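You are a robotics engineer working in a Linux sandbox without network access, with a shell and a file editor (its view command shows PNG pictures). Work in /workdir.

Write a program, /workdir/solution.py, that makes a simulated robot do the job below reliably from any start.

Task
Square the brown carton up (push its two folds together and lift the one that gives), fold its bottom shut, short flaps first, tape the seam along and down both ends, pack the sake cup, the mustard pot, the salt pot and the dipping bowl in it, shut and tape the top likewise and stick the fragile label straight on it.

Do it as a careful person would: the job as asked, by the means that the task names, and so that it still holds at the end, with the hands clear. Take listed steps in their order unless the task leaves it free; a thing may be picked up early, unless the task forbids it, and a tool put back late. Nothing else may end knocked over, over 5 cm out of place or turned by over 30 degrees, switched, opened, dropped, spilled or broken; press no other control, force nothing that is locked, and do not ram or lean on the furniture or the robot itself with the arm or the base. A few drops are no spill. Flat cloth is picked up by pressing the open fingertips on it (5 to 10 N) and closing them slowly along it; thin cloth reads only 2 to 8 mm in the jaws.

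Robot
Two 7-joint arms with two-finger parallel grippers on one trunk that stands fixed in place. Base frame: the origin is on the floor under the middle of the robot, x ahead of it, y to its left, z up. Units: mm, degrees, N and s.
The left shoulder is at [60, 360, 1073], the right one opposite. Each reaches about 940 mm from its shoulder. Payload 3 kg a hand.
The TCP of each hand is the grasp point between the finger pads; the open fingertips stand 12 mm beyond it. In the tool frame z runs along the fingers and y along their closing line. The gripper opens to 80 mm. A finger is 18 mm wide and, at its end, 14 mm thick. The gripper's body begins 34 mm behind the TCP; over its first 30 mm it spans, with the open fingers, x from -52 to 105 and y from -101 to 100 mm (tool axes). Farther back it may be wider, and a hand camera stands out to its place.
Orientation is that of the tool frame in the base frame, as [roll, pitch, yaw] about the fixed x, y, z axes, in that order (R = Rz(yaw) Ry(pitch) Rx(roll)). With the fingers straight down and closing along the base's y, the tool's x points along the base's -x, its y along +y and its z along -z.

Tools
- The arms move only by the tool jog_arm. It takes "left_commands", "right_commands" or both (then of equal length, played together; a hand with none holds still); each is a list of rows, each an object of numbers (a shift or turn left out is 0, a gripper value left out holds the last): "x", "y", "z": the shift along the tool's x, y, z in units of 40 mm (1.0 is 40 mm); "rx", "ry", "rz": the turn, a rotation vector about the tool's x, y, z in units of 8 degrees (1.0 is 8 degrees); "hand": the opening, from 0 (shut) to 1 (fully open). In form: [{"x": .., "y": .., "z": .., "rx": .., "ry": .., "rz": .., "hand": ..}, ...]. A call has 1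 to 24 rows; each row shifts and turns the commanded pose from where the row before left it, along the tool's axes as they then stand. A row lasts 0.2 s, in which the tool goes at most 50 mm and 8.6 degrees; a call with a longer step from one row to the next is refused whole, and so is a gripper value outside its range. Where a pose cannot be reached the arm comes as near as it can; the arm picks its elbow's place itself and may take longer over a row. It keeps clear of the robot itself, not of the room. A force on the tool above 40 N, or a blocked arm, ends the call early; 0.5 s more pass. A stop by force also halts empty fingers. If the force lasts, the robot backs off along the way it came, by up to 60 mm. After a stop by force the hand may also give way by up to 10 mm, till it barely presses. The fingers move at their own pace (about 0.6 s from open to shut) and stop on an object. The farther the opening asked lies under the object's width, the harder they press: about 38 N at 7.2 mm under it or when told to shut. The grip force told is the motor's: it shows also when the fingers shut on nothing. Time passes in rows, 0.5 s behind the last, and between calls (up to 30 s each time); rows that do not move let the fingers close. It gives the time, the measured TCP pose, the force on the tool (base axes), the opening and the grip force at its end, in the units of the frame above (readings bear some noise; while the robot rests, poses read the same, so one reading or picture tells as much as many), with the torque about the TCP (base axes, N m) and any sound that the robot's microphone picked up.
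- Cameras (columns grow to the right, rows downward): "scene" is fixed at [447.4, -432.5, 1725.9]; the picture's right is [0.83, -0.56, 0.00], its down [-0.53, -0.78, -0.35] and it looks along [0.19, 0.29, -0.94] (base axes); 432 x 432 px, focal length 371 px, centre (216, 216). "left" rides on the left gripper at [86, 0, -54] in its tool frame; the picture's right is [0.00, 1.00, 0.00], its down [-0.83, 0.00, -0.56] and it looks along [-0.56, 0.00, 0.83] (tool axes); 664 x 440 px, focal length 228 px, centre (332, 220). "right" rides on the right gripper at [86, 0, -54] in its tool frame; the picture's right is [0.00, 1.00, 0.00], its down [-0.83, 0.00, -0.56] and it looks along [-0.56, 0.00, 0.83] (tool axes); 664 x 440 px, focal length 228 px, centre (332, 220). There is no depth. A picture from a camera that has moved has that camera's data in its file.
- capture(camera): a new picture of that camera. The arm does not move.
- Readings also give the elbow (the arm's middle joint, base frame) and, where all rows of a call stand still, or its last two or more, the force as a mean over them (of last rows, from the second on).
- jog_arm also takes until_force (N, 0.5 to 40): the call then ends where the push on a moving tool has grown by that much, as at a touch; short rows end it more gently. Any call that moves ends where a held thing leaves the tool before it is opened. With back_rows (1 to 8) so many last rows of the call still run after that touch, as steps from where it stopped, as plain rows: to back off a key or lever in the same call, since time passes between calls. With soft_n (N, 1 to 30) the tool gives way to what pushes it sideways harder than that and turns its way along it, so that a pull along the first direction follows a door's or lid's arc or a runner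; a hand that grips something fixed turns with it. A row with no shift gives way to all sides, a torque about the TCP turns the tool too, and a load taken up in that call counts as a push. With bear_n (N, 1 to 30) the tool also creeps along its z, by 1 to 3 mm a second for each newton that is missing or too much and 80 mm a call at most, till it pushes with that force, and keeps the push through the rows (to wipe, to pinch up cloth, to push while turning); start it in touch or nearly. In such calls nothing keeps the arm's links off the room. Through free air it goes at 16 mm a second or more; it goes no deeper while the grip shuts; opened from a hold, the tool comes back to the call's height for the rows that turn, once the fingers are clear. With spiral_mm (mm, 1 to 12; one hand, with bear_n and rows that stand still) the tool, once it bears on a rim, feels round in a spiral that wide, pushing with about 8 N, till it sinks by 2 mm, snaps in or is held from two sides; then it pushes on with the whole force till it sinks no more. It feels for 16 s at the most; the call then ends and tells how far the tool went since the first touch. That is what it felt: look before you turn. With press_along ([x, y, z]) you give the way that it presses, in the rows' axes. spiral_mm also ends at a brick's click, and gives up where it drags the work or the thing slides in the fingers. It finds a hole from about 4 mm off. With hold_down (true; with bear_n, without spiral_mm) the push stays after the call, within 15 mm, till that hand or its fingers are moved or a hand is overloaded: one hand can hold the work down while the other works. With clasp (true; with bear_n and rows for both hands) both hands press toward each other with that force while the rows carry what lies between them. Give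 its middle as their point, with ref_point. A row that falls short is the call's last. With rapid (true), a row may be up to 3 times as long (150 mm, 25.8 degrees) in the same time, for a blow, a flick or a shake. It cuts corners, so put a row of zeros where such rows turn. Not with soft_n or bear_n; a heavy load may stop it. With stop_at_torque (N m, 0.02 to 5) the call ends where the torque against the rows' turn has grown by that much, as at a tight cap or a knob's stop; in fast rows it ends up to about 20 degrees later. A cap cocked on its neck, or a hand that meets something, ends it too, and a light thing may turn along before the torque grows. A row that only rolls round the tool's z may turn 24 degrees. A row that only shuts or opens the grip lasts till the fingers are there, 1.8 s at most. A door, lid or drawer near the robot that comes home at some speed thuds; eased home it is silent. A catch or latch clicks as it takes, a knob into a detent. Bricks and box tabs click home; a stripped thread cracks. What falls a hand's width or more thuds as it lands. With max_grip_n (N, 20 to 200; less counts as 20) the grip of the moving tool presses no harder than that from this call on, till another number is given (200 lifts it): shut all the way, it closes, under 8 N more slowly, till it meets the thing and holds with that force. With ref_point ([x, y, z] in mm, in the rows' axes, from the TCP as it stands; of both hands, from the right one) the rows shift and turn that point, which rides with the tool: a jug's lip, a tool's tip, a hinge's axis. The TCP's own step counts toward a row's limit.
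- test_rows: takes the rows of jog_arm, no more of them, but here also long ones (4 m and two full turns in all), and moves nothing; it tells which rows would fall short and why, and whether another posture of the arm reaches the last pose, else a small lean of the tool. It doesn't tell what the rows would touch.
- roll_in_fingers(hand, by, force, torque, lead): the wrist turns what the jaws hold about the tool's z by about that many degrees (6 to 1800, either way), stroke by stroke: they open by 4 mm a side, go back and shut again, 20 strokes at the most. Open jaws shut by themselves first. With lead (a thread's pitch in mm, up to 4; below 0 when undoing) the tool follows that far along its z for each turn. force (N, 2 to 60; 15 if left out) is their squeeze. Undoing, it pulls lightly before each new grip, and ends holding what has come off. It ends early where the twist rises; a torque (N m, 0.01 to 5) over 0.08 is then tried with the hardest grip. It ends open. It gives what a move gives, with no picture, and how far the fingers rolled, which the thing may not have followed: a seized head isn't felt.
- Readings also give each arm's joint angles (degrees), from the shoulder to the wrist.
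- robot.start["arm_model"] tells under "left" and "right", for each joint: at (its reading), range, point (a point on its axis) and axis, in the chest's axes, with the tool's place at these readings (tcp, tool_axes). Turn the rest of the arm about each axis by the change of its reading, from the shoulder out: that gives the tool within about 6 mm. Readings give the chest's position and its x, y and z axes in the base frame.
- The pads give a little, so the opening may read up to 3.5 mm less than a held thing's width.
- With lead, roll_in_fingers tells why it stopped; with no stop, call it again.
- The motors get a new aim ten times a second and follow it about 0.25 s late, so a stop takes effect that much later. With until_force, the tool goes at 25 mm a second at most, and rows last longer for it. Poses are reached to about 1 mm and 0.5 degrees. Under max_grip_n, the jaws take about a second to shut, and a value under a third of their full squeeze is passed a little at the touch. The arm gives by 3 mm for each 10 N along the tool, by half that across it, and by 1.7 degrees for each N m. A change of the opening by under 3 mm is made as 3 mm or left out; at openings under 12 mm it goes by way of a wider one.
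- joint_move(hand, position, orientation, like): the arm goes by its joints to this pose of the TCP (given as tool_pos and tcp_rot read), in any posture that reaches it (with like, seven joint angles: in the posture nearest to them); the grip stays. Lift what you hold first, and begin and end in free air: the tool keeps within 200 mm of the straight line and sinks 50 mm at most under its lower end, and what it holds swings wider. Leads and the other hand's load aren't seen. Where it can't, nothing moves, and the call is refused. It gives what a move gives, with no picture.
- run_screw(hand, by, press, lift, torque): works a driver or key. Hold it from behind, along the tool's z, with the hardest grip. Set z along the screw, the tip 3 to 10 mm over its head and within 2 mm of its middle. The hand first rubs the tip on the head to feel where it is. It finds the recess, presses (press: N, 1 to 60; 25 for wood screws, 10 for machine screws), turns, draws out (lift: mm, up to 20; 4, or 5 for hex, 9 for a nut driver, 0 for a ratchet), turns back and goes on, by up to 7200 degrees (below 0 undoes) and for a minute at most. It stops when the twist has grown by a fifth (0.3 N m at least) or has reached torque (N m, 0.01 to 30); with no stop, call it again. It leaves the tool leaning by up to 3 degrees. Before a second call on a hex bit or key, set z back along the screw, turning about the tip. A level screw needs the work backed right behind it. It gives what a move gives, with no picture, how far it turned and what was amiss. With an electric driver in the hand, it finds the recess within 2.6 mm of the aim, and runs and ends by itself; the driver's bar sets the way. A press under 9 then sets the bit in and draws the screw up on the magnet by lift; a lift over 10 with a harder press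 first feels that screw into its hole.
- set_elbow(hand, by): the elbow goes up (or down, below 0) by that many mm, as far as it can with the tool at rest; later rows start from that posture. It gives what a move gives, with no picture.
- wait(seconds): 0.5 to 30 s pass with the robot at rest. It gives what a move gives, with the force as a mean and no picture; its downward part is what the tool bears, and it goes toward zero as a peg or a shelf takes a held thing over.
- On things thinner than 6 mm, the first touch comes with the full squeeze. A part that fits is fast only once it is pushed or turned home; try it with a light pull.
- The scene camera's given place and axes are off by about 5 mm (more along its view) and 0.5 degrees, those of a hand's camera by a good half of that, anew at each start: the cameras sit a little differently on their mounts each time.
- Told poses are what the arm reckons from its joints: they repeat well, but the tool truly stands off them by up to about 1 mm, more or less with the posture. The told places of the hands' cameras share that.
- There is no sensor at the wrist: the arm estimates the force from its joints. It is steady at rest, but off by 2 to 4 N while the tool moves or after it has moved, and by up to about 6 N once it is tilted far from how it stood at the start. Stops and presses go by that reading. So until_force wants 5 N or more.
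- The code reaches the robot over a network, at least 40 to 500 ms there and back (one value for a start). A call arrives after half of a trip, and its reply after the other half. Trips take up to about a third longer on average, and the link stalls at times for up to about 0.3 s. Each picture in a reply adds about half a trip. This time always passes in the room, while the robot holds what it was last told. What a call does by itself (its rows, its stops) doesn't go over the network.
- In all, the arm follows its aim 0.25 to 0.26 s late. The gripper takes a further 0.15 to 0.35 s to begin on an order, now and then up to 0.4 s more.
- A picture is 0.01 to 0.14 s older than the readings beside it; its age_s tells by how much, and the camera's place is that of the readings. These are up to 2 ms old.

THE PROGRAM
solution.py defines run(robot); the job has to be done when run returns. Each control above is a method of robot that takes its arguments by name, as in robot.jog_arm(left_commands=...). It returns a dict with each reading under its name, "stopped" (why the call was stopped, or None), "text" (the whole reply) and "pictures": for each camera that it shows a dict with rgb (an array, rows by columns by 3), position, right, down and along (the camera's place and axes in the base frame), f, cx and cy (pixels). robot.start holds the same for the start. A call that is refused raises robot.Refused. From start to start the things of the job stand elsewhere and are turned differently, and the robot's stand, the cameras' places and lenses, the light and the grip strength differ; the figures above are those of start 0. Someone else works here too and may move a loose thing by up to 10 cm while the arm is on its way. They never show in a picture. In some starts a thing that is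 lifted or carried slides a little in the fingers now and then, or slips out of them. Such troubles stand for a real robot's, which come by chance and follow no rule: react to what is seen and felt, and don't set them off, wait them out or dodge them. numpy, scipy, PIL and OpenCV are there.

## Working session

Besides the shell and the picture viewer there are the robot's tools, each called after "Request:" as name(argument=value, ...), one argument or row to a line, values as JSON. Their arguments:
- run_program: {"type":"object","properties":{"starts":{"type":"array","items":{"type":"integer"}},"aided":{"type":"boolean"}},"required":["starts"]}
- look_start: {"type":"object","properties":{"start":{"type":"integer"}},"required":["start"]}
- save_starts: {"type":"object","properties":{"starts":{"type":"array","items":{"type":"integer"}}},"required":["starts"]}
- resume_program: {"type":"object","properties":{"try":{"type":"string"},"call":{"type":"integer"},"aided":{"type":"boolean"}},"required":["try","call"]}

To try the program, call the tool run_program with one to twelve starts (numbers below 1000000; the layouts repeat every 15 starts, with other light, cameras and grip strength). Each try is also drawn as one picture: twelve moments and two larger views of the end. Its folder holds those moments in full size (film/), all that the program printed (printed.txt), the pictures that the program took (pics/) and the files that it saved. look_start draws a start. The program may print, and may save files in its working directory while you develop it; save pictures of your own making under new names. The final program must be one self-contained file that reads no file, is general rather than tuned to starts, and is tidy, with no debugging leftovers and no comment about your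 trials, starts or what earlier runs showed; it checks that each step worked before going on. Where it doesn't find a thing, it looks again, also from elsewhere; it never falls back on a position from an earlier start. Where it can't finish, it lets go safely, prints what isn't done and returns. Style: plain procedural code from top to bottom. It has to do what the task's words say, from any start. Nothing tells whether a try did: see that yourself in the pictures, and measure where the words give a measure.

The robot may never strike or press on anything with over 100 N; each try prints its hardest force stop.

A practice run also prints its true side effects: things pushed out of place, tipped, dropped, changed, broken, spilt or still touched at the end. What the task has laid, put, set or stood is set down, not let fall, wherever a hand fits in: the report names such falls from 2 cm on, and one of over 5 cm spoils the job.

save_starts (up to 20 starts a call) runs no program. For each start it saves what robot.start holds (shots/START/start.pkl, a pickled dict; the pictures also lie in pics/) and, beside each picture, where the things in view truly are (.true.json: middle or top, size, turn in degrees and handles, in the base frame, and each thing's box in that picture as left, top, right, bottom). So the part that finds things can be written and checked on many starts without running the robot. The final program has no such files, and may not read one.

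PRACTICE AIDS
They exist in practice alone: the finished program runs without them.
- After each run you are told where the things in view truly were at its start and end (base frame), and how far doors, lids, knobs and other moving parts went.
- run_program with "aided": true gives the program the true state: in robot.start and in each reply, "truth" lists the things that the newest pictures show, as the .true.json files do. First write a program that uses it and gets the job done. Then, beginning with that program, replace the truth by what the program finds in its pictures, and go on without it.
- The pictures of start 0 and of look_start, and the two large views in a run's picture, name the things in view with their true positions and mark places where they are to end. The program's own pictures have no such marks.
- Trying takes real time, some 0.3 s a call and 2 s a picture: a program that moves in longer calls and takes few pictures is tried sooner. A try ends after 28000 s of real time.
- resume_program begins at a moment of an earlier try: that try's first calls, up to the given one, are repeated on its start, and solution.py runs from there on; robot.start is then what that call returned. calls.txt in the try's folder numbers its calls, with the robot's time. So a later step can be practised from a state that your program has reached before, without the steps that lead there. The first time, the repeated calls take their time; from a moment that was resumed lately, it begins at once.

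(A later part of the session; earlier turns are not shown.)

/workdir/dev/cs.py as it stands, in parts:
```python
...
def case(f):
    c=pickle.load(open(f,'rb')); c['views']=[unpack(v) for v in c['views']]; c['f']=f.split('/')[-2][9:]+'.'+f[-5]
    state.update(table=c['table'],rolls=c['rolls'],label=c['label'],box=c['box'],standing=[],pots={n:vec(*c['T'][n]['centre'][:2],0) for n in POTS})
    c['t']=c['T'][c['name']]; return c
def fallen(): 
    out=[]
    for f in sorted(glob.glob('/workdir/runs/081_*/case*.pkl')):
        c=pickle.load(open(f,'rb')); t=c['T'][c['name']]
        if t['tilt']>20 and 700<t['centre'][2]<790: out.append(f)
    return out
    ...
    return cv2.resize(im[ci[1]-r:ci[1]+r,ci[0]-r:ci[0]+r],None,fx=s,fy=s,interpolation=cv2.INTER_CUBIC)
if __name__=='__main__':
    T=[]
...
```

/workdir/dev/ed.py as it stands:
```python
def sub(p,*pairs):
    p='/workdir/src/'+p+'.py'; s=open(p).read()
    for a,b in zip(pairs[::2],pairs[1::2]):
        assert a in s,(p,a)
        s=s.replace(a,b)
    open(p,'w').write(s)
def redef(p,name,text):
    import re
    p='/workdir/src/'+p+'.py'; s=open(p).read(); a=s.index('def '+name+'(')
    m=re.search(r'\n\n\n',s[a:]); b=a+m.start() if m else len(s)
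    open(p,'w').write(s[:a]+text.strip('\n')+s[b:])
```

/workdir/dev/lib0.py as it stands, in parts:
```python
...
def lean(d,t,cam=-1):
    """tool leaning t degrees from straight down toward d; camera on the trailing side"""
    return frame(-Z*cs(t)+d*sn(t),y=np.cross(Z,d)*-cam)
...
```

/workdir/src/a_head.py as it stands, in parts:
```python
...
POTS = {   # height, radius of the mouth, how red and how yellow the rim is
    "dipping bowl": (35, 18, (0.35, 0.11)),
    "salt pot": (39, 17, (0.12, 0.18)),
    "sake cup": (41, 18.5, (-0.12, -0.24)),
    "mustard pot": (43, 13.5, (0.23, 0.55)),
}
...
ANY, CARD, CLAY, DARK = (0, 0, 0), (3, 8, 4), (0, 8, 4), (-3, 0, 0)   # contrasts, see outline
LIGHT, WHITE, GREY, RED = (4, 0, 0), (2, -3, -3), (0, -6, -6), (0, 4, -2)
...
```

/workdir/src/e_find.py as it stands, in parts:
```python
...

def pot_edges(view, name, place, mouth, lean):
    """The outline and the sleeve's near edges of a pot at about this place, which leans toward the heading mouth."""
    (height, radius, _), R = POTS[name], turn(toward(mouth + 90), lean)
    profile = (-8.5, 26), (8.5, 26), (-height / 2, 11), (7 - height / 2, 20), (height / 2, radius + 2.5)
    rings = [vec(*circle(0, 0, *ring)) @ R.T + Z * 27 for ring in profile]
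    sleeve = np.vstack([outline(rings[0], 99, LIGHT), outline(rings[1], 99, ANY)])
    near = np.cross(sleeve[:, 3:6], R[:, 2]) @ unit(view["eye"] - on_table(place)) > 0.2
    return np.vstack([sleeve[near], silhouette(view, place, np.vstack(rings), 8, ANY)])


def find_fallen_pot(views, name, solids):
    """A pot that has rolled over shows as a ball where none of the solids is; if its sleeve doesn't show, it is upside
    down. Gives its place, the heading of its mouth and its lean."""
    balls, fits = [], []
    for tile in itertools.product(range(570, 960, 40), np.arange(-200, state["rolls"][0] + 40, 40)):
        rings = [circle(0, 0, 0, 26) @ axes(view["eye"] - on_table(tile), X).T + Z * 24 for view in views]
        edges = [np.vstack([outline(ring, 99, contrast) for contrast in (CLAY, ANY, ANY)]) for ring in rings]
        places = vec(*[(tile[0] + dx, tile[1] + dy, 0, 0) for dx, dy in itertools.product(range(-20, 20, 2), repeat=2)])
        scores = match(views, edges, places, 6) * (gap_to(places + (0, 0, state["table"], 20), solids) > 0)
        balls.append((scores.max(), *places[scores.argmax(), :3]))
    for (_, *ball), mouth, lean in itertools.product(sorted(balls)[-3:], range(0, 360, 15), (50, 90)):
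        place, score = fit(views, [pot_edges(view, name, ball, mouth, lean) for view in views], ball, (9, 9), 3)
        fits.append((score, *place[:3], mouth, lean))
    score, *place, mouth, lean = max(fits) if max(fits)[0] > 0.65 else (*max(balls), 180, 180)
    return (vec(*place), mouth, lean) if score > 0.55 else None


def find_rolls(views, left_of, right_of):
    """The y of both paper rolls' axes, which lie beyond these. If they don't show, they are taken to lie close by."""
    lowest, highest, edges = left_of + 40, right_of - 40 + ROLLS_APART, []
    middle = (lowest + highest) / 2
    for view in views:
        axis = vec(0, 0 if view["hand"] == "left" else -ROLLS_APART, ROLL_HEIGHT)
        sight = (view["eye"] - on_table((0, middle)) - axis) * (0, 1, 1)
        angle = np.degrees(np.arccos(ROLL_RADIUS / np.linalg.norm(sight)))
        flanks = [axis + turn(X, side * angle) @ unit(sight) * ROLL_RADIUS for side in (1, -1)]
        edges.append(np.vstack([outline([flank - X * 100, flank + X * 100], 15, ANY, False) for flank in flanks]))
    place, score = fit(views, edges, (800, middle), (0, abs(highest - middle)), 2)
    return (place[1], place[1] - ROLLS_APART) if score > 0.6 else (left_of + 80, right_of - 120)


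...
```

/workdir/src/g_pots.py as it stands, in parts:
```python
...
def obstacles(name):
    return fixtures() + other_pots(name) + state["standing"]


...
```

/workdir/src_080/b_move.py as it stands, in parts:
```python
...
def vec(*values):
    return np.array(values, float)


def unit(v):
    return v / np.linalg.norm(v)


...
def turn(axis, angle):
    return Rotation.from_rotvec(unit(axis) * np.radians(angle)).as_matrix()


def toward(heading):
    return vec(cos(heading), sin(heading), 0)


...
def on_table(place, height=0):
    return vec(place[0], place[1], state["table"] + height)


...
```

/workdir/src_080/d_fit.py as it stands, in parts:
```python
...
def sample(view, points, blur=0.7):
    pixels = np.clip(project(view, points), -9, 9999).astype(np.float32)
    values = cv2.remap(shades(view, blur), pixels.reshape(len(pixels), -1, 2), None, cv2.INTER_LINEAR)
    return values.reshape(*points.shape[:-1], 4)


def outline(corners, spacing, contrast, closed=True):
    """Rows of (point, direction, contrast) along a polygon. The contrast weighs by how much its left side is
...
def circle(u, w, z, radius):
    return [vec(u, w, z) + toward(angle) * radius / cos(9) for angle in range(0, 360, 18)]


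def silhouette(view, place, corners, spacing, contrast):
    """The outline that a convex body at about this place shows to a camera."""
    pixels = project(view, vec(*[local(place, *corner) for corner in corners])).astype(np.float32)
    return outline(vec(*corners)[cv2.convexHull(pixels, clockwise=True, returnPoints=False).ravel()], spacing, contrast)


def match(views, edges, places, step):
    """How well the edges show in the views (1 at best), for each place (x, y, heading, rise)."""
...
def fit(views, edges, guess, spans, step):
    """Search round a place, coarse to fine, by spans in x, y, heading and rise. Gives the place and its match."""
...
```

View /workdir/v/a.png

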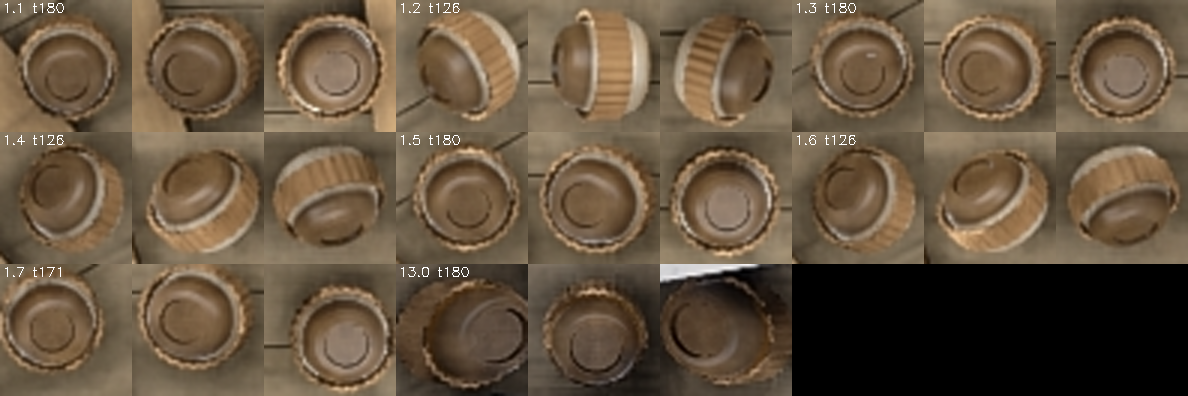

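```bash
cd /workdir/dev; python3 - <<'E'
from ed import *
redef('e_find','pot_edges','''
def pot_edges(view, name, place, mouth, lean):
    """The outline, the sleeve's edges and the mouth of a pot at about this place that leans toward the heading mouth."""
    (height, radius, _), R, sight = POTS[name], turn(toward(mouth + 90), lean), unit(view["eye"] - on_table(place))
    profile = (-8.5, 26), (8.5, 26), (height / 2, radius), (height / 2, radius + 2.5), (-height / 2, 11), (7 - height / 2, 20)
    rings = [vec(*circle(0, 0, *ring)) @ R.T + Z * (27 if lean < 180 else height / 2) for ring in profile]
    sleeve = np.vstack([outline(rings[0], 99, LIGHT if lean < 180 else ANY), outline(rings[1], 99, ANY)])
    edges = [sleeve[np.cross(sleeve[:, 3:6], R[:, 2]) @ sight > 0.2], silhouette(view, place, np.vstack(rings), 8, ANY)]
    return np.vstack(edges + [outline(rings[2], 99, DARK)] * int(R[:, 2] @ sight > 0.4))
''')
sub('e_find','''shows as a ball where none of the solids is; if its sleeve doesn't show, it is upside
    down. Gives its place, the heading of its mouth and its lean."""''','''shows as a ball where none of the solids is. Gives its place and its axis."""''',
'''    for (_, *ball), mouth, lean in itertools.product(sorted(balls)[-3:], range(0, 360, 15), (50, 90)):
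''','''    leans = [(0, 180), *itertools.product(range(0, 360, 15), (52, 90, 126))]
    for (_, *ball), (mouth, lean) in itertools.product(sorted(balls)[-3:], leans):
''','''max(fits) if max(fits)[0] > 0.65 else (*max(balls), 180, 180)
    return (vec(*place), mouth, lean) if score > 0.55 else None''','''max(fits)
    return (vec(*place), turn(toward(mouth + 90), lean) @ Z) if score > 0.5 else None''')
E
cat > fp4.py <<'E'
from cs import *
import inspect
src=open('/workdir/src/e_find.py').read(); a=src.index('def find_fallen_pot'); b=src.index('def find_rolls')
exec(src[a:b].replace('return (vec(*place), turn(toward(mouth + 90), lean) @ Z) if score > 0.5 else None','return balls,fits'),G)
def one(f):
    c=case(f); balls,fits=G['find_fallen_pot'](c['views'],c['name'],obstacles(c['name'])[1:]); tc=c['t']['centre'][:2]
    b=max(fits); d=lambda r:np.hypot(r[1]-tc[0],r[2]-tc[1])
    by={l:max([r[0] for r in fits if r[5]==l and d(r)<25]+[0]) for l in (52,90,126,180)}
    return f"{c['f']:5} {c['name'][:4]} t{c['t']['tilt']:3} -> l{b[5]:3} m{b[4]:3} err {d(b):4.1f} "+' '.join(f'{v:.2f}' for v in by.values())+f" other {max([r[0] for r in fits if d(r)>40]+[0]):.2f} ball {max(balls)[0]:.2f}"
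if __name__=='__main__':
    import multiprocessing as mp
    with mp.Pool(2) as P: print(*P.map(one,fallen()+sorted(glob.glob('../runs/08[2-9]*/case*.pkl')),1),sep='\n')
E
OMP_NUM_THREADS=1 OPENBLAS_NUM_THREADS=1 python3 fp4.py; python3 pq2.py "08?" | awk 'NF>1' | cut -c1-170; C=1 N=16 W=130 ./lg 082_start1 "CASE" | tail -12 | cut -c1-120
```

```text
10.1  sake t 90 -> l 90 m240 err  1.5 0.51 0.79 0.64 0.70 other 0.00 ball 0.70
10.4  sake t 55 -> l 52 m270 err  2.0 0.83 0.69 0.81 0.78 other 0.00 ball 0.67
12.4  salt t 90 -> l 90 m270 err  1.6 0.57 0.79 0.64 0.63 other 0.00 ball 0.66
16.1  sake t 90 -> l 90 m180 err  0.7 0.50 0.78 0.65 0.78 other 0.00 ball 0.61
16.4  salt t 90 -> l 90 m180 err  0.8 0.61 0.71 0.62 0.61 other 0.47 ball 0.57
16.5  sake t 90 -> l 90 m195 err  0.9 0.52 0.77 0.64 0.76 other 0.47 ball 0.62
19.1  sake t178 -> l180 m  0 err  0.6 0.42 0.48 0.54 0.69 other 0.41 ball 0.64
2.1   salt t 90 -> l 90 m225 err  1.0 0.57 0.77 0.66 0.63 other 0.46 ball 0.63
2.3   must t 90 -> l180 m  0 err  1.8 0.51 0.75 0.63 0.77 other 0.00 ball 0.85
2.6   sake t 90 -> l180 m  0 err  1.7 0.55 0.82 0.69 0.83 other 0.46 ball 0.60
21.0  salt t 90 -> l 90 m180 err  0.6 0.57 0.71 0.56 0.57 other 0.00 ball 0.56
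21.4  salt t 90 -> l 90 m225 err  1.2 0.54 0.80 0.60 0.57 other 0.43 ball 0.63
24.1  salt t 90 -> l 90 m210 err  1.0 0.56 0.84 0.64 0.68 other 0.59 ball 0.64
24.2  sake t 90 -> l 90 m180 err  1.6 0.49 0.82 0.65 0.73 other 0.58 ball 0.65
24.3  must t 90 -> l 90 m 60 err  1.3 0.62 0.80 0.68 0.79 other 0.57 ball 0.87
24.6  sake t 90 -> l 90 m300 err  0.9 0.51 0.79 0.65 0.76 other 0.57 ball 0.63
3.1   salt t 43 -> l 52 m  0 err  4.9 0.78 0.65 0.63 0.67 other 0.54 ball 0.63
3.6   sake t 90 -> l 90 m180 err  2.7 0.50 0.83 0.63 0.70 other 0.43 ball 0.64
5.1   salt t 90 -> l 90 m225 err  1.3 0.52 0.79 0.60 0.61 other 0.00 ball 0.62
5.5   salt t172 -> l180 m  0 err 23.8 0.51 0.60 0.61 0.74 other 0.54 ball 0.59
7.0   salt t 90 -> l 90 m225 err  1.2 0.49 0.76 0.56 0.58 other 0.41 ball 0.63
7.1   sake t 90 -> l 90 m225 err  0.5 0.50 0.78 0.62 0.72 other 0.40 ball 0.67
8.1   salt t 90 -> l 90 m165 err  1.1 0.50 0.79 0.62 0.63 other 0.00 ball 0.64
8.5   salt t 90 -> l 90 m165 err  0.9 0.52 0.79 0.61 0.62 other 0.00 ball 0.65
1.0   salt t 90 -> l 90 m300 err  1.8 0.48 0.77 0.61 0.63 other 0.45 ball 0.66
1.1   salt t180 -> l180 m  0 err  2.4 0.57 0.61 0.66 0.80 other 0.44 ball 0.58
1.2   salt t126 -> l180 m  0 err  2.0 0.61 0.61 0.71 0.72 other 0.45 ball 0.73
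1.3   salt t180 -> l180 m  0 err  2.5 0.55 0.62 0.65 0.75 other 0.00 ball 0.60
1.4   salt t126 -> l180 m  0 err  2.4 0.55 0.65 0.67 0.73 other 0.00 ball 0.72
1.5   salt t180 -> l180 m  0 err  1.6 0.56 0.63 0.66 0.78 other 0.00 ball 0.60
1.6   salt t126 -> l180 m  0 err  2.7 0.54 0.63 0.69 0.73 other 0.00 ball 0.71
1.7   salt t171 -> l180 m  0 err  9.2 0.55 0.61 0.64 0.76 other 0.00 ball 0.59
13.0  must t180 -> l180 m  0 err  2.7 0.58 0.61 0.69 0.81 other 0.00 ball 0.83
14.0  must t 90 -> l 90 m210 err  0.4 0.62 0.82 0.65 0.77 other 0.56 ball 0.88
37.0  salt t 90 -> l 90 m285 err  1.8 0.61 0.73 0.65 0.63 other 0.00 ball 0.69
4.0   sake t 90 -> l 90 m165 err  2.5 0.59 0.79 0.67 0.78 other 0.00 ball 0.60
4.1   sake t 90 -> l 90 m210 err  1.2 0.53 0.82 0.64 0.77 other 0.45 ball 0.64
9.0   dipp t 90 -> l 90 m285 err  2.6 0.52 0.82 0.61 0.63 other 0.00 ball 0.81
080:31  Rq1:1x@296look_from(-117) Rq3:1x@296look_from(120) Rq5:24x@137end_strip(156)
080:33  Rq5:24x@115end_strip(159)
080:34  Lq1:1x@59square_up(107) !Lq6=-31@peel_labe Rq5:23x@126end_strip(157)
080:35  !Lq7=119@grip_pot Rq5:28x@117end_strip(157)
080:36  !Lq7=114@grip_pot Rq5:22x@148end_strip(159)
080:37  Rq5:5x@50put_pot(-131)
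080:42  Lq1:8x@403lay_label(113) !Lq6=-33@peel_labe Rq5:25x@128end_strip(160)
080:43  Rq1:1x@293look_from(-118) Rq3:1x@293look_from(121) Rq5:25x@111end_strip(157)
080:44  Rq5:24x@153end_strip(159)
080:57  Lq1:1x@60square_up(106) !Lq7=115@grip_pot Rq5:15x@162end_strip(162)
081:0  Lq1:2x@67stand_asi(-136) Lq3:2x@67stand_asi(132)
081:10  Lq1:1x@127stand_asi(-104) Lq3:2x@126stand_asi(116)
081:12  Lq1:2x@45stand_asi(-125) Lq3:2x@45stand_asi(123) !Lq6=-33@tipping
081:16  Lq1:2x@70stand_asi(-133) Lq3:2x@70stand_asi(129) Rq5:4x@78tipping(-132) !Rq6=-28@tipping
081:2  !Lq7=119@grip_pot
081:21  Lq5:4x@38tipping(-131)
081:5  Lq1:2x@113stand_asi(-136) Lq3:2x@113stand_asi(131) Lq5:4x@140tipping(-154) !Lq7=118@tipping
081:7  !Lq7=119@tipping Rq1:2x@108stand_asi(-140) Rq3:2x@108stand_asi(132) Rq5:4x@104tipping(-153)
081:8  !Lq7=119@tipping
082:1  Lq1:6x@131stand_asi(-136) Lq3:6x@131stand_asi(131)
082:14  Rq5:9x@84tipping(-164) !Rq6=-33@stand_asi
082:37  Lq1:2x@122stand_asi(-133) Lq3:2x@122stand_asi(129) Rq1:3x@112stand_asi(136) Rq3:3x@112stand_asi(-131) !Rq6=-29@put_pot
082:9  Rq1:2x@59stand_asi(124) Rq3:2x@59stand_asi(-132)
63 leave_pot:1 R[1,-1,-2]w70 salt[726,-11,759]t180
find_pot ['dipping bowl'] -> [652.8 146.5 0. ]
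find_pot ['salt pot'] -> None
find_pot ['sake cup'] -> [594. 60.2 0. ]
find_pot ['mustard pot'] -> [773. 112. 0.]
CASE salt pot {'name': 'salt pot', 'centre': [726.0, -11.0, 759.0], 'size': [55.0, 55.0, 39.0], 'yaw': -146.0, 'tilt': 1
find_fallen_pot ['salt pot'] -> (([727.5, -5. , 0. ]), 240, 50)
78 grip_pot:4 R[0,0,0]w53 salt[724,-9,759]t180
79 grip_pot:6 R[1,-1,-4]w53 salt[716,-16,819]t180
80 put_pot:1 R[1,-2,0]w53 salt[712,29,829]t130
81 put_pot:2 R[0,-1,0]w53 salt[708,35,774]t130
82 put_pot:3 R[0,-1,4]w53 salt[708,34,767]t130
```

```bash
cd /workdir/dev; cat > fp5.py <<'E'
from cs import *
def pe(view, name, place, mouth, lean, sil=True):
    (height, radius, colour), R, sight = POTS[name], turn(toward(mouth + 90), lean), unit(view["eye"] - on_table(place))
    profile = (-8.5, 26), (8.5, 26), (height / 2, radius + 2.5), (-height / 2, 11), (7 - height / 2, 20)
    rings = [vec(*circle(0, 0, *ring)) @ R.T + Z * 27 for ring in profile]
    glaze=(0,*(K*unit(vec(*colour)-SLEEVE)))
    sleeve = np.vstack([outline(rings[0], 99, LIGHT), outline(rings[1], 99, glaze)])
    edges = [sleeve[np.cross(sleeve[:, 3:6], R[:, 2]) @ sight > 0.2]]
    if sil: edges.append(silhouette(view, place, np.vstack(rings), 8, ANY)[::SK])
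    return np.vstack(edges)
K=10; SLEEVE=vec(0.24,0.3); SK=1
def one(f):
    c=case(f); tc=vec(*c['t']['centre'][:2],0); V=c['views']; fits=[]
    for m,l in itertools.product(range(0,360,15),(52,90,126)):
        p,s=fit(V,[pe(v,c['name'],tc+(2,2,0),m,l) for v in V],tc+(2,2,0),(9,9),3); fits.append((s,*p[:3],m,l))
    b=max(fits); by={l:max([r[0] for r in fits if r[5]==l]) for l in (52,90,126)}
    E=[pe(v,c['name'],b[1:4],*b[4:],False) for v in V]; inner=match(V,E,vec((*b[1:4],0)),2)[0]
    a=turn(toward(b[4]+90),b[5])@Z; n=unit(Z-a*a[2]); cols=[np.median(np.vstack([sample(v,(on_table(b[1:3],27)+a*z+n*r)[None]) for v in V]),0)[:3].round(2) for z,r in ((13,22),(0,26),(-13,20))]
    return f"{c['f']:5} {c['name'][:4]} t{c['t']['tilt']:3} -> l{b[5]:3} m{b[4]:3} err {np.hypot(b[1]-tc[0],b[2]-tc[1]):4.1f} "+' '.join(f'{v:.2f}' for v in by.values())+f" inner {inner:.2f} "+(str(cols[0])+str(cols[1]) if c['t']['tilt']==90 else '')
if __name__=='__main__':
    import multiprocessing as mp
    with mp.Pool(2) as P: print(*P.map(one,fallen()[::1]+sorted(glob.glob('../runs/08[2-9]*/case*.pkl')),1),sep='\n')
E
OMP_NUM_THREADS=1 OPENBLAS_NUM_THREADS=1 python3 fp5.py | grep -vE "^(16.5|21.4|24.[26]|5.[15]|7.1|8.5|1.[35]) "
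```

```text
10.1  sake t 90 -> l 90 m240 err  1.5 0.53 0.78 0.53 inner 0.77 [ 4.89 -0.21 -0.38][5.26 0.17 0.29]
10.4  sake t 55 -> l 52 m270 err  1.8 0.83 0.59 0.72 inner 0.83 
12.4  salt t 90 -> l 90 m270 err  1.6 0.54 0.77 0.54 inner 0.81 [5.37 0.04 0.1 ][5.02 0.2  0.33]
16.1  sake t 90 -> l 90 m180 err  0.7 0.49 0.77 0.56 inner 0.72 [ 4.67 -0.19 -0.38][5.13 0.2  0.31]
16.4  salt t 90 -> l 90 m180 err  0.4 0.51 0.75 0.52 inner 0.75 [5.56 0.02 0.07][5.1  0.21 0.31]
19.1  sake t178 -> l126 m165 err  2.4 0.42 0.42 0.46 inner 0.12 
2.1   salt t 90 -> l 90 m225 err  0.6 0.51 0.79 0.54 inner 0.78 [5.57 0.01 0.06][5.11 0.22 0.33]
2.3   must t 90 -> l 90 m330 err  1.4 0.58 0.72 0.46 inner 0.59 [4.73 0.24 0.37][5.18 0.21 0.32]
2.6   sake t 90 -> l 90 m210 err  1.1 0.59 0.81 0.61 inner 0.79 [ 4.75 -0.16 -0.33][5.09 0.22 0.33]
21.0  salt t 90 -> l 90 m180 err  1.1 0.45 0.73 0.47 inner 0.78 [5.51 0.05 0.1 ][5.15 0.2  0.3 ]
24.1  salt t 90 -> l 90 m210 err  1.0 0.50 0.82 0.55 inner 0.84 [5.55 0.03 0.13][5.13 0.21 0.36]
24.3  must t 90 -> l 90 m240 err  1.5 0.59 0.76 0.50 inner 0.71 [4.83 0.27 0.61][5.14 0.2  0.34]
3.1   salt t 43 -> l 52 m  0 err  4.5 0.76 0.55 0.56 inner 0.71 
3.6   sake t 90 -> l 90 m180 err  2.5 0.52 0.82 0.55 inner 0.84 [ 4.65 -0.15 -0.33][5.05 0.27 0.35]
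7.0   salt t 90 -> l 90 m225 err  1.5 0.45 0.74 0.46 inner 0.81 [5.4  0.03 0.13][5.13 0.17 0.34]
8.1   salt t 90 -> l 90 m165 err  1.1 0.49 0.78 0.51 inner 0.79 [5.51 0.04 0.09][5.15 0.21 0.31]
1.0   salt t 90 -> l 90 m300 err  1.6 0.47 0.76 0.48 inner 0.70 [5.38 0.08 0.13][5.09 0.22 0.31]
1.1   salt t180 -> l 52 m225 err  5.1 0.55 0.52 0.54 inner 0.23 
1.2   salt t126 -> l126 m 90 err  1.8 0.65 0.52 0.70 inner 0.52 
1.4   salt t126 -> l 52 m210 err  3.9 0.66 0.54 0.65 inner 0.48 
1.6   salt t126 -> l 52 m195 err  3.1 0.67 0.52 0.67 inner 0.50 
1.7   salt t171 -> l126 m330 err  6.9 0.53 0.53 0.55 inner 0.22 
13.0  must t180 -> l 52 m240 err  3.7 0.63 0.55 0.58 inner 0.30 
14.0  must t 90 -> l 90 m210 err  0.6 0.63 0.78 0.50 inner 0.71 [4.92 0.27 0.78][5.14 0.19 0.31]
37.0  salt t 90 -> l 90 m285 err  1.7 0.50 0.71 0.54 inner 0.67 [5.48 0.07 0.18][5.22 0.17 0.32]
4.0   sake t 90 -> l 90 m165 err  2.5 0.57 0.78 0.57 inner 0.72 [ 4.62 -0.18 -0.36][4.98 0.21 0.27]
4.1   sake t 90 -> l 90 m210 err  1.4 0.53 0.82 0.56 inner 0.80 [ 4.65 -0.16 -0.39][5.07 0.21 0.27]
9.0   dipp t 90 -> l 90 m285 err  2.6 0.48 0.78 0.50 inner 0.73 [4.48 0.56 0.09][4.97 0.19 0.29]
```

```bash
cd /workdir; wc -l src/*; ls dev | head -80; ls runs | tail -20
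```

```text
   43 src/a_head.py
  192 src/b_move.py
   78 src/c_camera.py
   71 src/d_fit.py
  143 src/e_find.py
   58 src/f_survey.py
  348 src/g_pots.py
  252 src/h_box.py
  248 src/i_tape.py
   74 src/j_pack.py
   81 src/k_label.py
   66 src/y_run.py
 1654 total
bs.py
build
col.py
cs.py
cs2.py
dg.py
dr.py
e1.py
e10.py
e11.py
e12.py
e13.py
e14.py
e15.py
e16.py
e17.py
e18.py
e19.py
e2.py
e20.py
e21.py
e22.py
e23.py
e24.py
e25.py
e26.py
e3.py
e4.py
e5.py
e6.py
e7.py
e8.py
e9.py
ed.py
fp.py
fp2.py
fp3.py
fp4.py
fp5.py
gp.py
gp2.py
gp3.py
gs.py
harness.py
ib.py
jm.py
jq
k2.py
kin.py
last
lay.py
lb.py
lg
lib0.py
mh.py
mk
mont.py
mover.py
ob.py
off.py
ot.py
plan.py
pq.py
pq2.py
pq3.py
q6.py
re1.py
re2.py
re3.py
re4.py
rs.py
s1.py
sh
sl.py
t.py
tail0.py
tip.py
tp
truth.pkl
vis.py
080_start44
080_start57
081_start0
081_start10
081_start12
081_start16
081_start19
081_start2
081_start21
081_start24
081_start3
081_start5
081_start7
081_start8
082_start1
082_start13
082_start14
082_start37
082_start4
082_start9
```

```bash
cd /workdir; cat src/a_head.py src/b_move.py src/c_camera.py
```

```text
"""Square up a flat carton, tape its bottom, pack four pots, tape its top and label it.

Units are mm, degrees and N, in the robot's base frame. A pose is (TCP position, tool axes as columns,
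opening or None). The carton's own axes are u (along the seam), w (across it) and z (up from the table).
"""
import itertools
import re
from contextlib import suppress

import cv2
import numpy as np
from scipy.optimize import least_squares
from scipy.spatial.transform import Rotation

X, Y, Z = np.eye(3)
HANDS = ("left", "right")
LOWEST_HEADING = {"left": -60, "right": 55}   # each wrist turns through one circle from here
ARM = 717        # from the shoulder to the wrist, at the most
FREE_PACE = 35   # mm a row, in free air only

HALF_LENGTH, HALF_WIDTH, BOARD, FLAP = 105, 75, 3.5, 75
WALL, SKIRT = 98.5, 74     # upside down, the carton stands that much higher on its open top flaps
HEIGHT = WALL + 2 * BOARD
WORK_SPOT = (672, -180)    # both hands reach all round the carton here
ACROSS, ALONG = -90, -20   # the seam's heading for short flaps and packing, and for long flaps and tape

POTS = {   # height, radius of the mouth, how red and how yellow the rim is
    "dipping bowl": (35, 18, (0.35, 0.11)),
    "salt pot": (39, 17, (0.12, 0.18)),
    "sake cup": (41, 18.5, (-0.12, -0.24)),
    "mustard pot": (43, 13.5, (0.23, 0.55)),
}
HIGHEST_GRIP = {"dipping bowl": 40, "salt pot": 36, "sake cup": 42, "mustard pot": 48}
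POT_RADIUS, POT_GRIP = 27.5, 30      # with the TCP that high, the fingertips hold a pot's card sleeve
FEEDER, LABEL_ASIDE = 75, 36        # the label's height on its feeder, and its place beside the seam
ROLL_RADIUS, ROLL_HEIGHT, ROLLS_APART = 59, 75, 1090   # the paper rolls at both ends of the bench
GUN_GRIP, GUN_TILT = -37, -17   # the head-heavy tape gun can't sag from here: its handle lies against the hand
ANY, CARD, CLAY, DARK = (0, 0, 0), (3, 8, 4), (0, 8, 4), (-3, 0, 0)   # contrasts, see outline
LIGHT, WHITE, GREY, RED = (4, 0, 0), (2, -3, -3), (0, -6, -6), (0, 4, -2)

state = {}


# ---------------------------------------------------------------- geometry

def vec(*values):
    return np.array(values, float)


def unit(v):
    return v / np.linalg.norm(v)


def cos(angle):
    return np.cos(np.radians(angle))


def sin(angle):
    return np.sin(np.radians(angle))


def turn(axis, angle):
    return Rotation.from_rotvec(unit(axis) * np.radians(angle)).as_matrix()


def toward(heading):
    return vec(cos(heading), sin(heading), 0)


def heading_of(v):
    return np.degrees(np.arctan2(v[1], v[0]))


def on_table(place, height=0):
    return vec(place[0], place[1], state["table"] + height)


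def local(place, u, w, z):
    """The point (u, w, z) of a thing that stands at place = (x, y, heading)."""
    return on_table(place, z) + toward(place[2]) * u + toward(place[2] + 90) * w


def axes(z, y):
    """Tool axes with the fingers along z and closing along y."""
    x = unit(np.cross(y, z))
    return np.column_stack([x, np.cross(unit(z), x), unit(z)])


def tilted(heading, tilt=0):
    """Tool axes with the camera toward heading and the fingers swung that way by tilt from straight down."""
    return axes(toward(heading) * sin(tilt) - Z * cos(tilt), toward(heading - 90))


def tips_at(point, R, opening=None, edge=0):
    """The pose that has the fingertips (or their edge, at that tool x) at point."""
    return point - R @ vec(edge, 0, 12), R, opening


def eye_at(point, R):
    return point - R @ vec(86, 0, -54), R, 80


def shifted(pose, shift, opening=None):
    return pose[0] + shift, pose[1], pose[2] if opening is None else opening


# ---------------------------------------------------------------- motion

class Slip(RuntimeError):
    """What the named hand held has left its fingers."""


def call(name, **arguments):
    reply = getattr(state["robot"], name)(**arguments)
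    if "left_tool_pos" in reply:
        state["reading"] = reply
    state["heard"] += " ".join(line for line in reply["text"].splitlines() if "heard" in line)
    return reply


def require(condition, problem):
    if not condition:
        raise RuntimeError(problem)


def measured(hand):
    reading = state["reading"]
    R = Rotation.from_euler("xyz", reading[hand + "_tcp_rot"], degrees=True).as_matrix()
    return vec(*reading[hand + "_tool_pos"]), R, None


def aim(hand):
    return state["aim"][hand]


def width(hand):
    return state["reading"][hand + "_width"]


def force(hand):
    return vec(*state["reading"][hand + "_force"])


def shoulder(hand):
    start = state["robot"].start
    return vec(*start["arm_model"][hand]["point"][0]) + start["chest position"]


def swing_and_heading(hand, R):
    """Split tool axes into a swing from straight down (a rotation vector) and the camera's heading."""
    across = np.cross(-Z, R[:, 2])
    swing = across * np.arccos(np.clip(-R[2, 2], -1, 1)) / max(np.linalg.norm(across), 1e-9)
    heading = heading_of(Rotation.from_rotvec(-swing).apply(R[:, 0]))
    return swing, (heading - LOWEST_HEADING[hand]) % 360 + LOWEST_HEADING[hand]


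def between(hand, a, b, part):
    """The pose that part of the way from a to b, turning the way round that the wrist allows."""
    (swing_a, heading_a), (swing_b, heading_b) = swing_and_heading(hand, a[1]), swing_and_heading(hand, b[1])
    swing = Rotation.from_rotvec(swing_a + (swing_b - swing_a) * part).as_matrix()
    return a[0] + (b[0] - a[0]) * part, swing @ tilted(heading_a + (heading_b - heading_a) * part), b[2]


def rows_needed(hand, a, b, mm, deg):
    way = [between(hand, a, b, part)[1] for part in np.linspace(0, 1, 7)]
    angle = 6 * max(np.degrees(Rotation.from_matrix(p.T @ q).magnitude()) for p, q in zip(way, way[1:]))
    return max(1, int(np.ceil(max(np.linalg.norm(b[0] - a[0]) / mm, angle / deg))))


def row(a, b):
    step = [*a[1].T @ (b[0] - a[0]) / 40, *Rotation.from_matrix(a[1].T @ b[1]).as_rotvec(degrees=True) / 8]
    command = dict(zip(("x", "y", "z", "rx", "ry", "rz"), map(float, step)))
    if b[2] is not None:
        command["hand"] = float(np.clip(b[2] / 80, 0, 1))
    return command


def move(left=None, right=None, mm=FREE_PACE, deg=7.5, slack=20, **options):
    """Take one or both hands through their poses in step, at mm and deg a row. True if a touch ended it.

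    Rows are relative, so the robot's aim is reckoned along; readings taken in free air put the reckoning right.
    A few rows may fall short, by up to slack."""
    goals = {hand: way if isinstance(way, list) else [way]
             for hand, way in zip(HANDS, (left, right)) if way is not None}
    path = {hand: [aim(hand)] for hand in goals}
    for index in range(max(map(len, goals.values()))):
        legs = {hand: (path[hand][-1], way[min(index, len(way) - 1)]) for hand, way in goals.items()}
        count = max(rows_needed(hand, *leg, mm, deg) for hand, leg in legs.items())
        for hand, leg in legs.items():
            path[hand] += [between(hand, *leg, (k + 1) / count) for k in range(count)]
    for first in range(0, max(map(len, path.values())) - 1, 24):
        piece = {hand: way[first:first + 25] for hand, way in path.items()}
        commands = {hand + "_commands": [row(a, b) for a, b in zip(way, way[1:])] for hand, way in piece.items()}
        reply = call("jog_arm", **commands, **options)
        stop, short = reply["stopped"], re.search(r"row (\d+): [^;]*; short by ([\d.]+) mm", reply["text"])
        state["aim"].update({hand: measured(hand) if stop or short else (*way[-1][:2], None) for hand, way in piece.items()})
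        if stop and "left the tool" in stop:
            raise Slip(next(hand for hand in piece if hand + " hand" in stop))
        if stop:
            require("until_force" in options and ("as was asked" in stop or "its limit" in stop), stop)
            return True
        if short:   # the call ended at that row
            require(slack > float(short[2]), "a pose is out of reach, " + short[0])
            rest = {hand: way[first + int(short[1]) + 1:] for hand, way in path.items()}
            return any(rest.values()) and move(**rest, mm=mm, deg=deg, slack=slack - 3, **options)
    if mm == FREE_PACE:
        state["aim"].update({hand: measured(hand) for hand in goals})
    return False


def move_one(hand, way, **options):
    return move(**{hand: way}, **options)


def unwind(hand):
    """Rows let the elbow and the wrist drift till joints come to their ends. With the hand in free air, undo that."""
    reading, heading = state["reading"], heading_of(aim(hand)[0] - shoulder(hand))
    angles = reading[hand + "_joint angles"]
    if abs(angles[2]) > 30 or abs(angles[4]) > 90:
        with suppress(state["robot"].Refused):
            call("joint_move", hand=hand, position=reading[hand + "_tool_pos"], orientation=reading[hand + "_tcp_rot"],
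                 like=[float(-heading if hand == "left" else heading), 0, 0, angles[3], 0, 60, angles[6]])
            state["aim"][hand] = measured(hand)


def shut(hand, newtons):
    """Shut the fingers and tell how thick the thing between them is."""
    move_one(hand, shifted(aim(hand), 0, 0), mm=1, max_grip_n=newtons)
    return width(hand)


def let_go(hand, opening):
    move_one(hand, shifted(aim(hand), 0, opening), mm=1)


# ---------------------------------------------------------------- cameras

def seated(picture, mount):
    """A camera's place and axes (right, down, along as columns), corrected by how it sits on its mount."""
    R = np.column_stack([picture["right"], picture["down"], picture["along"]])
    return picture["position"] + R @ mount[:3], R @ Rotation.from_rotvec(mount[3:], degrees=True).as_matrix()


def project(view, points):
    seen = (points - view["eye"]) @ view["axes"]
    depth = np.maximum(seen[..., 2:], 1e-3)
    return seen[..., :2] / depth * view["f"] + (view["cx"] - 0.5, view["cy"] - 0.5)


def sight_lines(view, pixels):
    """Unit vectors through pixels, in the camera's own axes."""
    lines = np.column_stack([(pixels - (view["cx"] - 0.5, view["cy"] - 0.5)) / view["f"], np.ones(len(pixels))])
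    return lines / np.linalg.norm(lines, axis=1, keepdims=True)


def hide(view, corners):
    """Mark what lies behind a convex body as not seen."""
    outline = cv2.convexHull(np.clip(project(view, corners), -5000, 5000).astype(np.int32))
    cv2.fillConvexPoly(view["clear"], outline, 0)


def make_view(hand, picture):
    view = dict(picture, hand=hand, clear=np.ones(picture["rgb"].shape[:2], np.uint8))
    view["eye"], view["axes"] = seated(picture, state["mount"].get(hand, np.zeros(6)))
    (tcp, R, _), gap, spare = measured(hand), width(hand) / 2, 2 if hand in state["mount"] else 9
    for side in (-1, 1):
        finger = [(x * (half + spare), side * (gap + y), z) for x in (-1, 1)
                  for half, thick, z in ((9, 15, 12 + spare), (12, 30, -40)) for y in (-spare, thick + spare)]
        hide(view, tcp + vec(*finger) @ R.T)
    hide(view, tcp + vec(*itertools.product((-30, 20), (-104, 104), (-34 + spare, -60))) @ R.T)
    return view


def look(hand):
    return make_view(hand, call("capture", camera=hand)["pictures"][hand])


def calibrate(views):
    """Find how both hand cameras sit on their mounts from features that several pictures share."""
    sift, pairs = cv2.SIFT_create(1500, contrastThreshold=0.008), []
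    features = [sift.detectAndCompute(cv2.cvtColor(view["rgb"], cv2.COLOR_RGB2GRAY), view["clear"]) for view in views]
    for i, j in itertools.combinations(range(len(views)), 2):
        matches = [best for best, second in cv2.BFMatcher().knnMatch(features[i][1], features[j][1], k=2)
                   if best.distance < 0.8 * second.distance]
        if matches:
            pairs.append((i, sight_lines(views[i], vec(*[features[i][0][m.queryIdx].pt for m in matches]) - 0.25),
                          j, sight_lines(views[j], vec(*[features[j][0][m.trainIdx].pt for m in matches]) - 0.25)))

    def crossings(mounts):
        """For each match, by how many pixels the sight lines miss each other, and at what height."""
        cameras = [seated(view, mounts.reshape(2, 6)[HANDS.index(view["hand"])]) for view in views]
        misses, heights = [], []
        for i, a, j, b in pairs:
            a, b, base = a @ cameras[i][1].T, b @ cameras[j][1].T, cameras[j][0] - cameras[i][0]
            normal = np.cross(a, b)
            size = np.linalg.norm(normal, axis=1) + 1e-9
            far_a, far_b = ((np.cross(base, line) * normal).sum(1) / size ** 2 for line in (b, a))
            misses.append(normal @ base / size / np.clip(np.hypot(far_a, far_b), 300, 2000) * views[i]["f"])
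            heights.append(cameras[i][0][2] + far_a * a[:, 2])
        return np.concatenate(misses), np.concatenate(heights)

    mounts, spread = np.zeros(12), np.tile([3, 3, 5, 0.3, 0.3, 0.3], 2)
    for slack in (4, 1.2, 0.4):
        good = abs(crossings(mounts)[0]) < 4 * slack
        mounts = least_squares(lambda m: np.r_[crossings(m)[0][good], 0.3 * m / spread], mounts,
                               loss="cauchy", f_scale=slack, x_scale=spread).x
    require(good.sum() > 150, "the hand cameras' pictures share too little to calibrate them")
    state["mount"] = dict(zip(HANDS, mounts.reshape(2, 6)))
    for view in views:
        view["eye"], view["axes"] = seated(view, state["mount"][view["hand"]])
    return crossings(mounts)[1][good]
```

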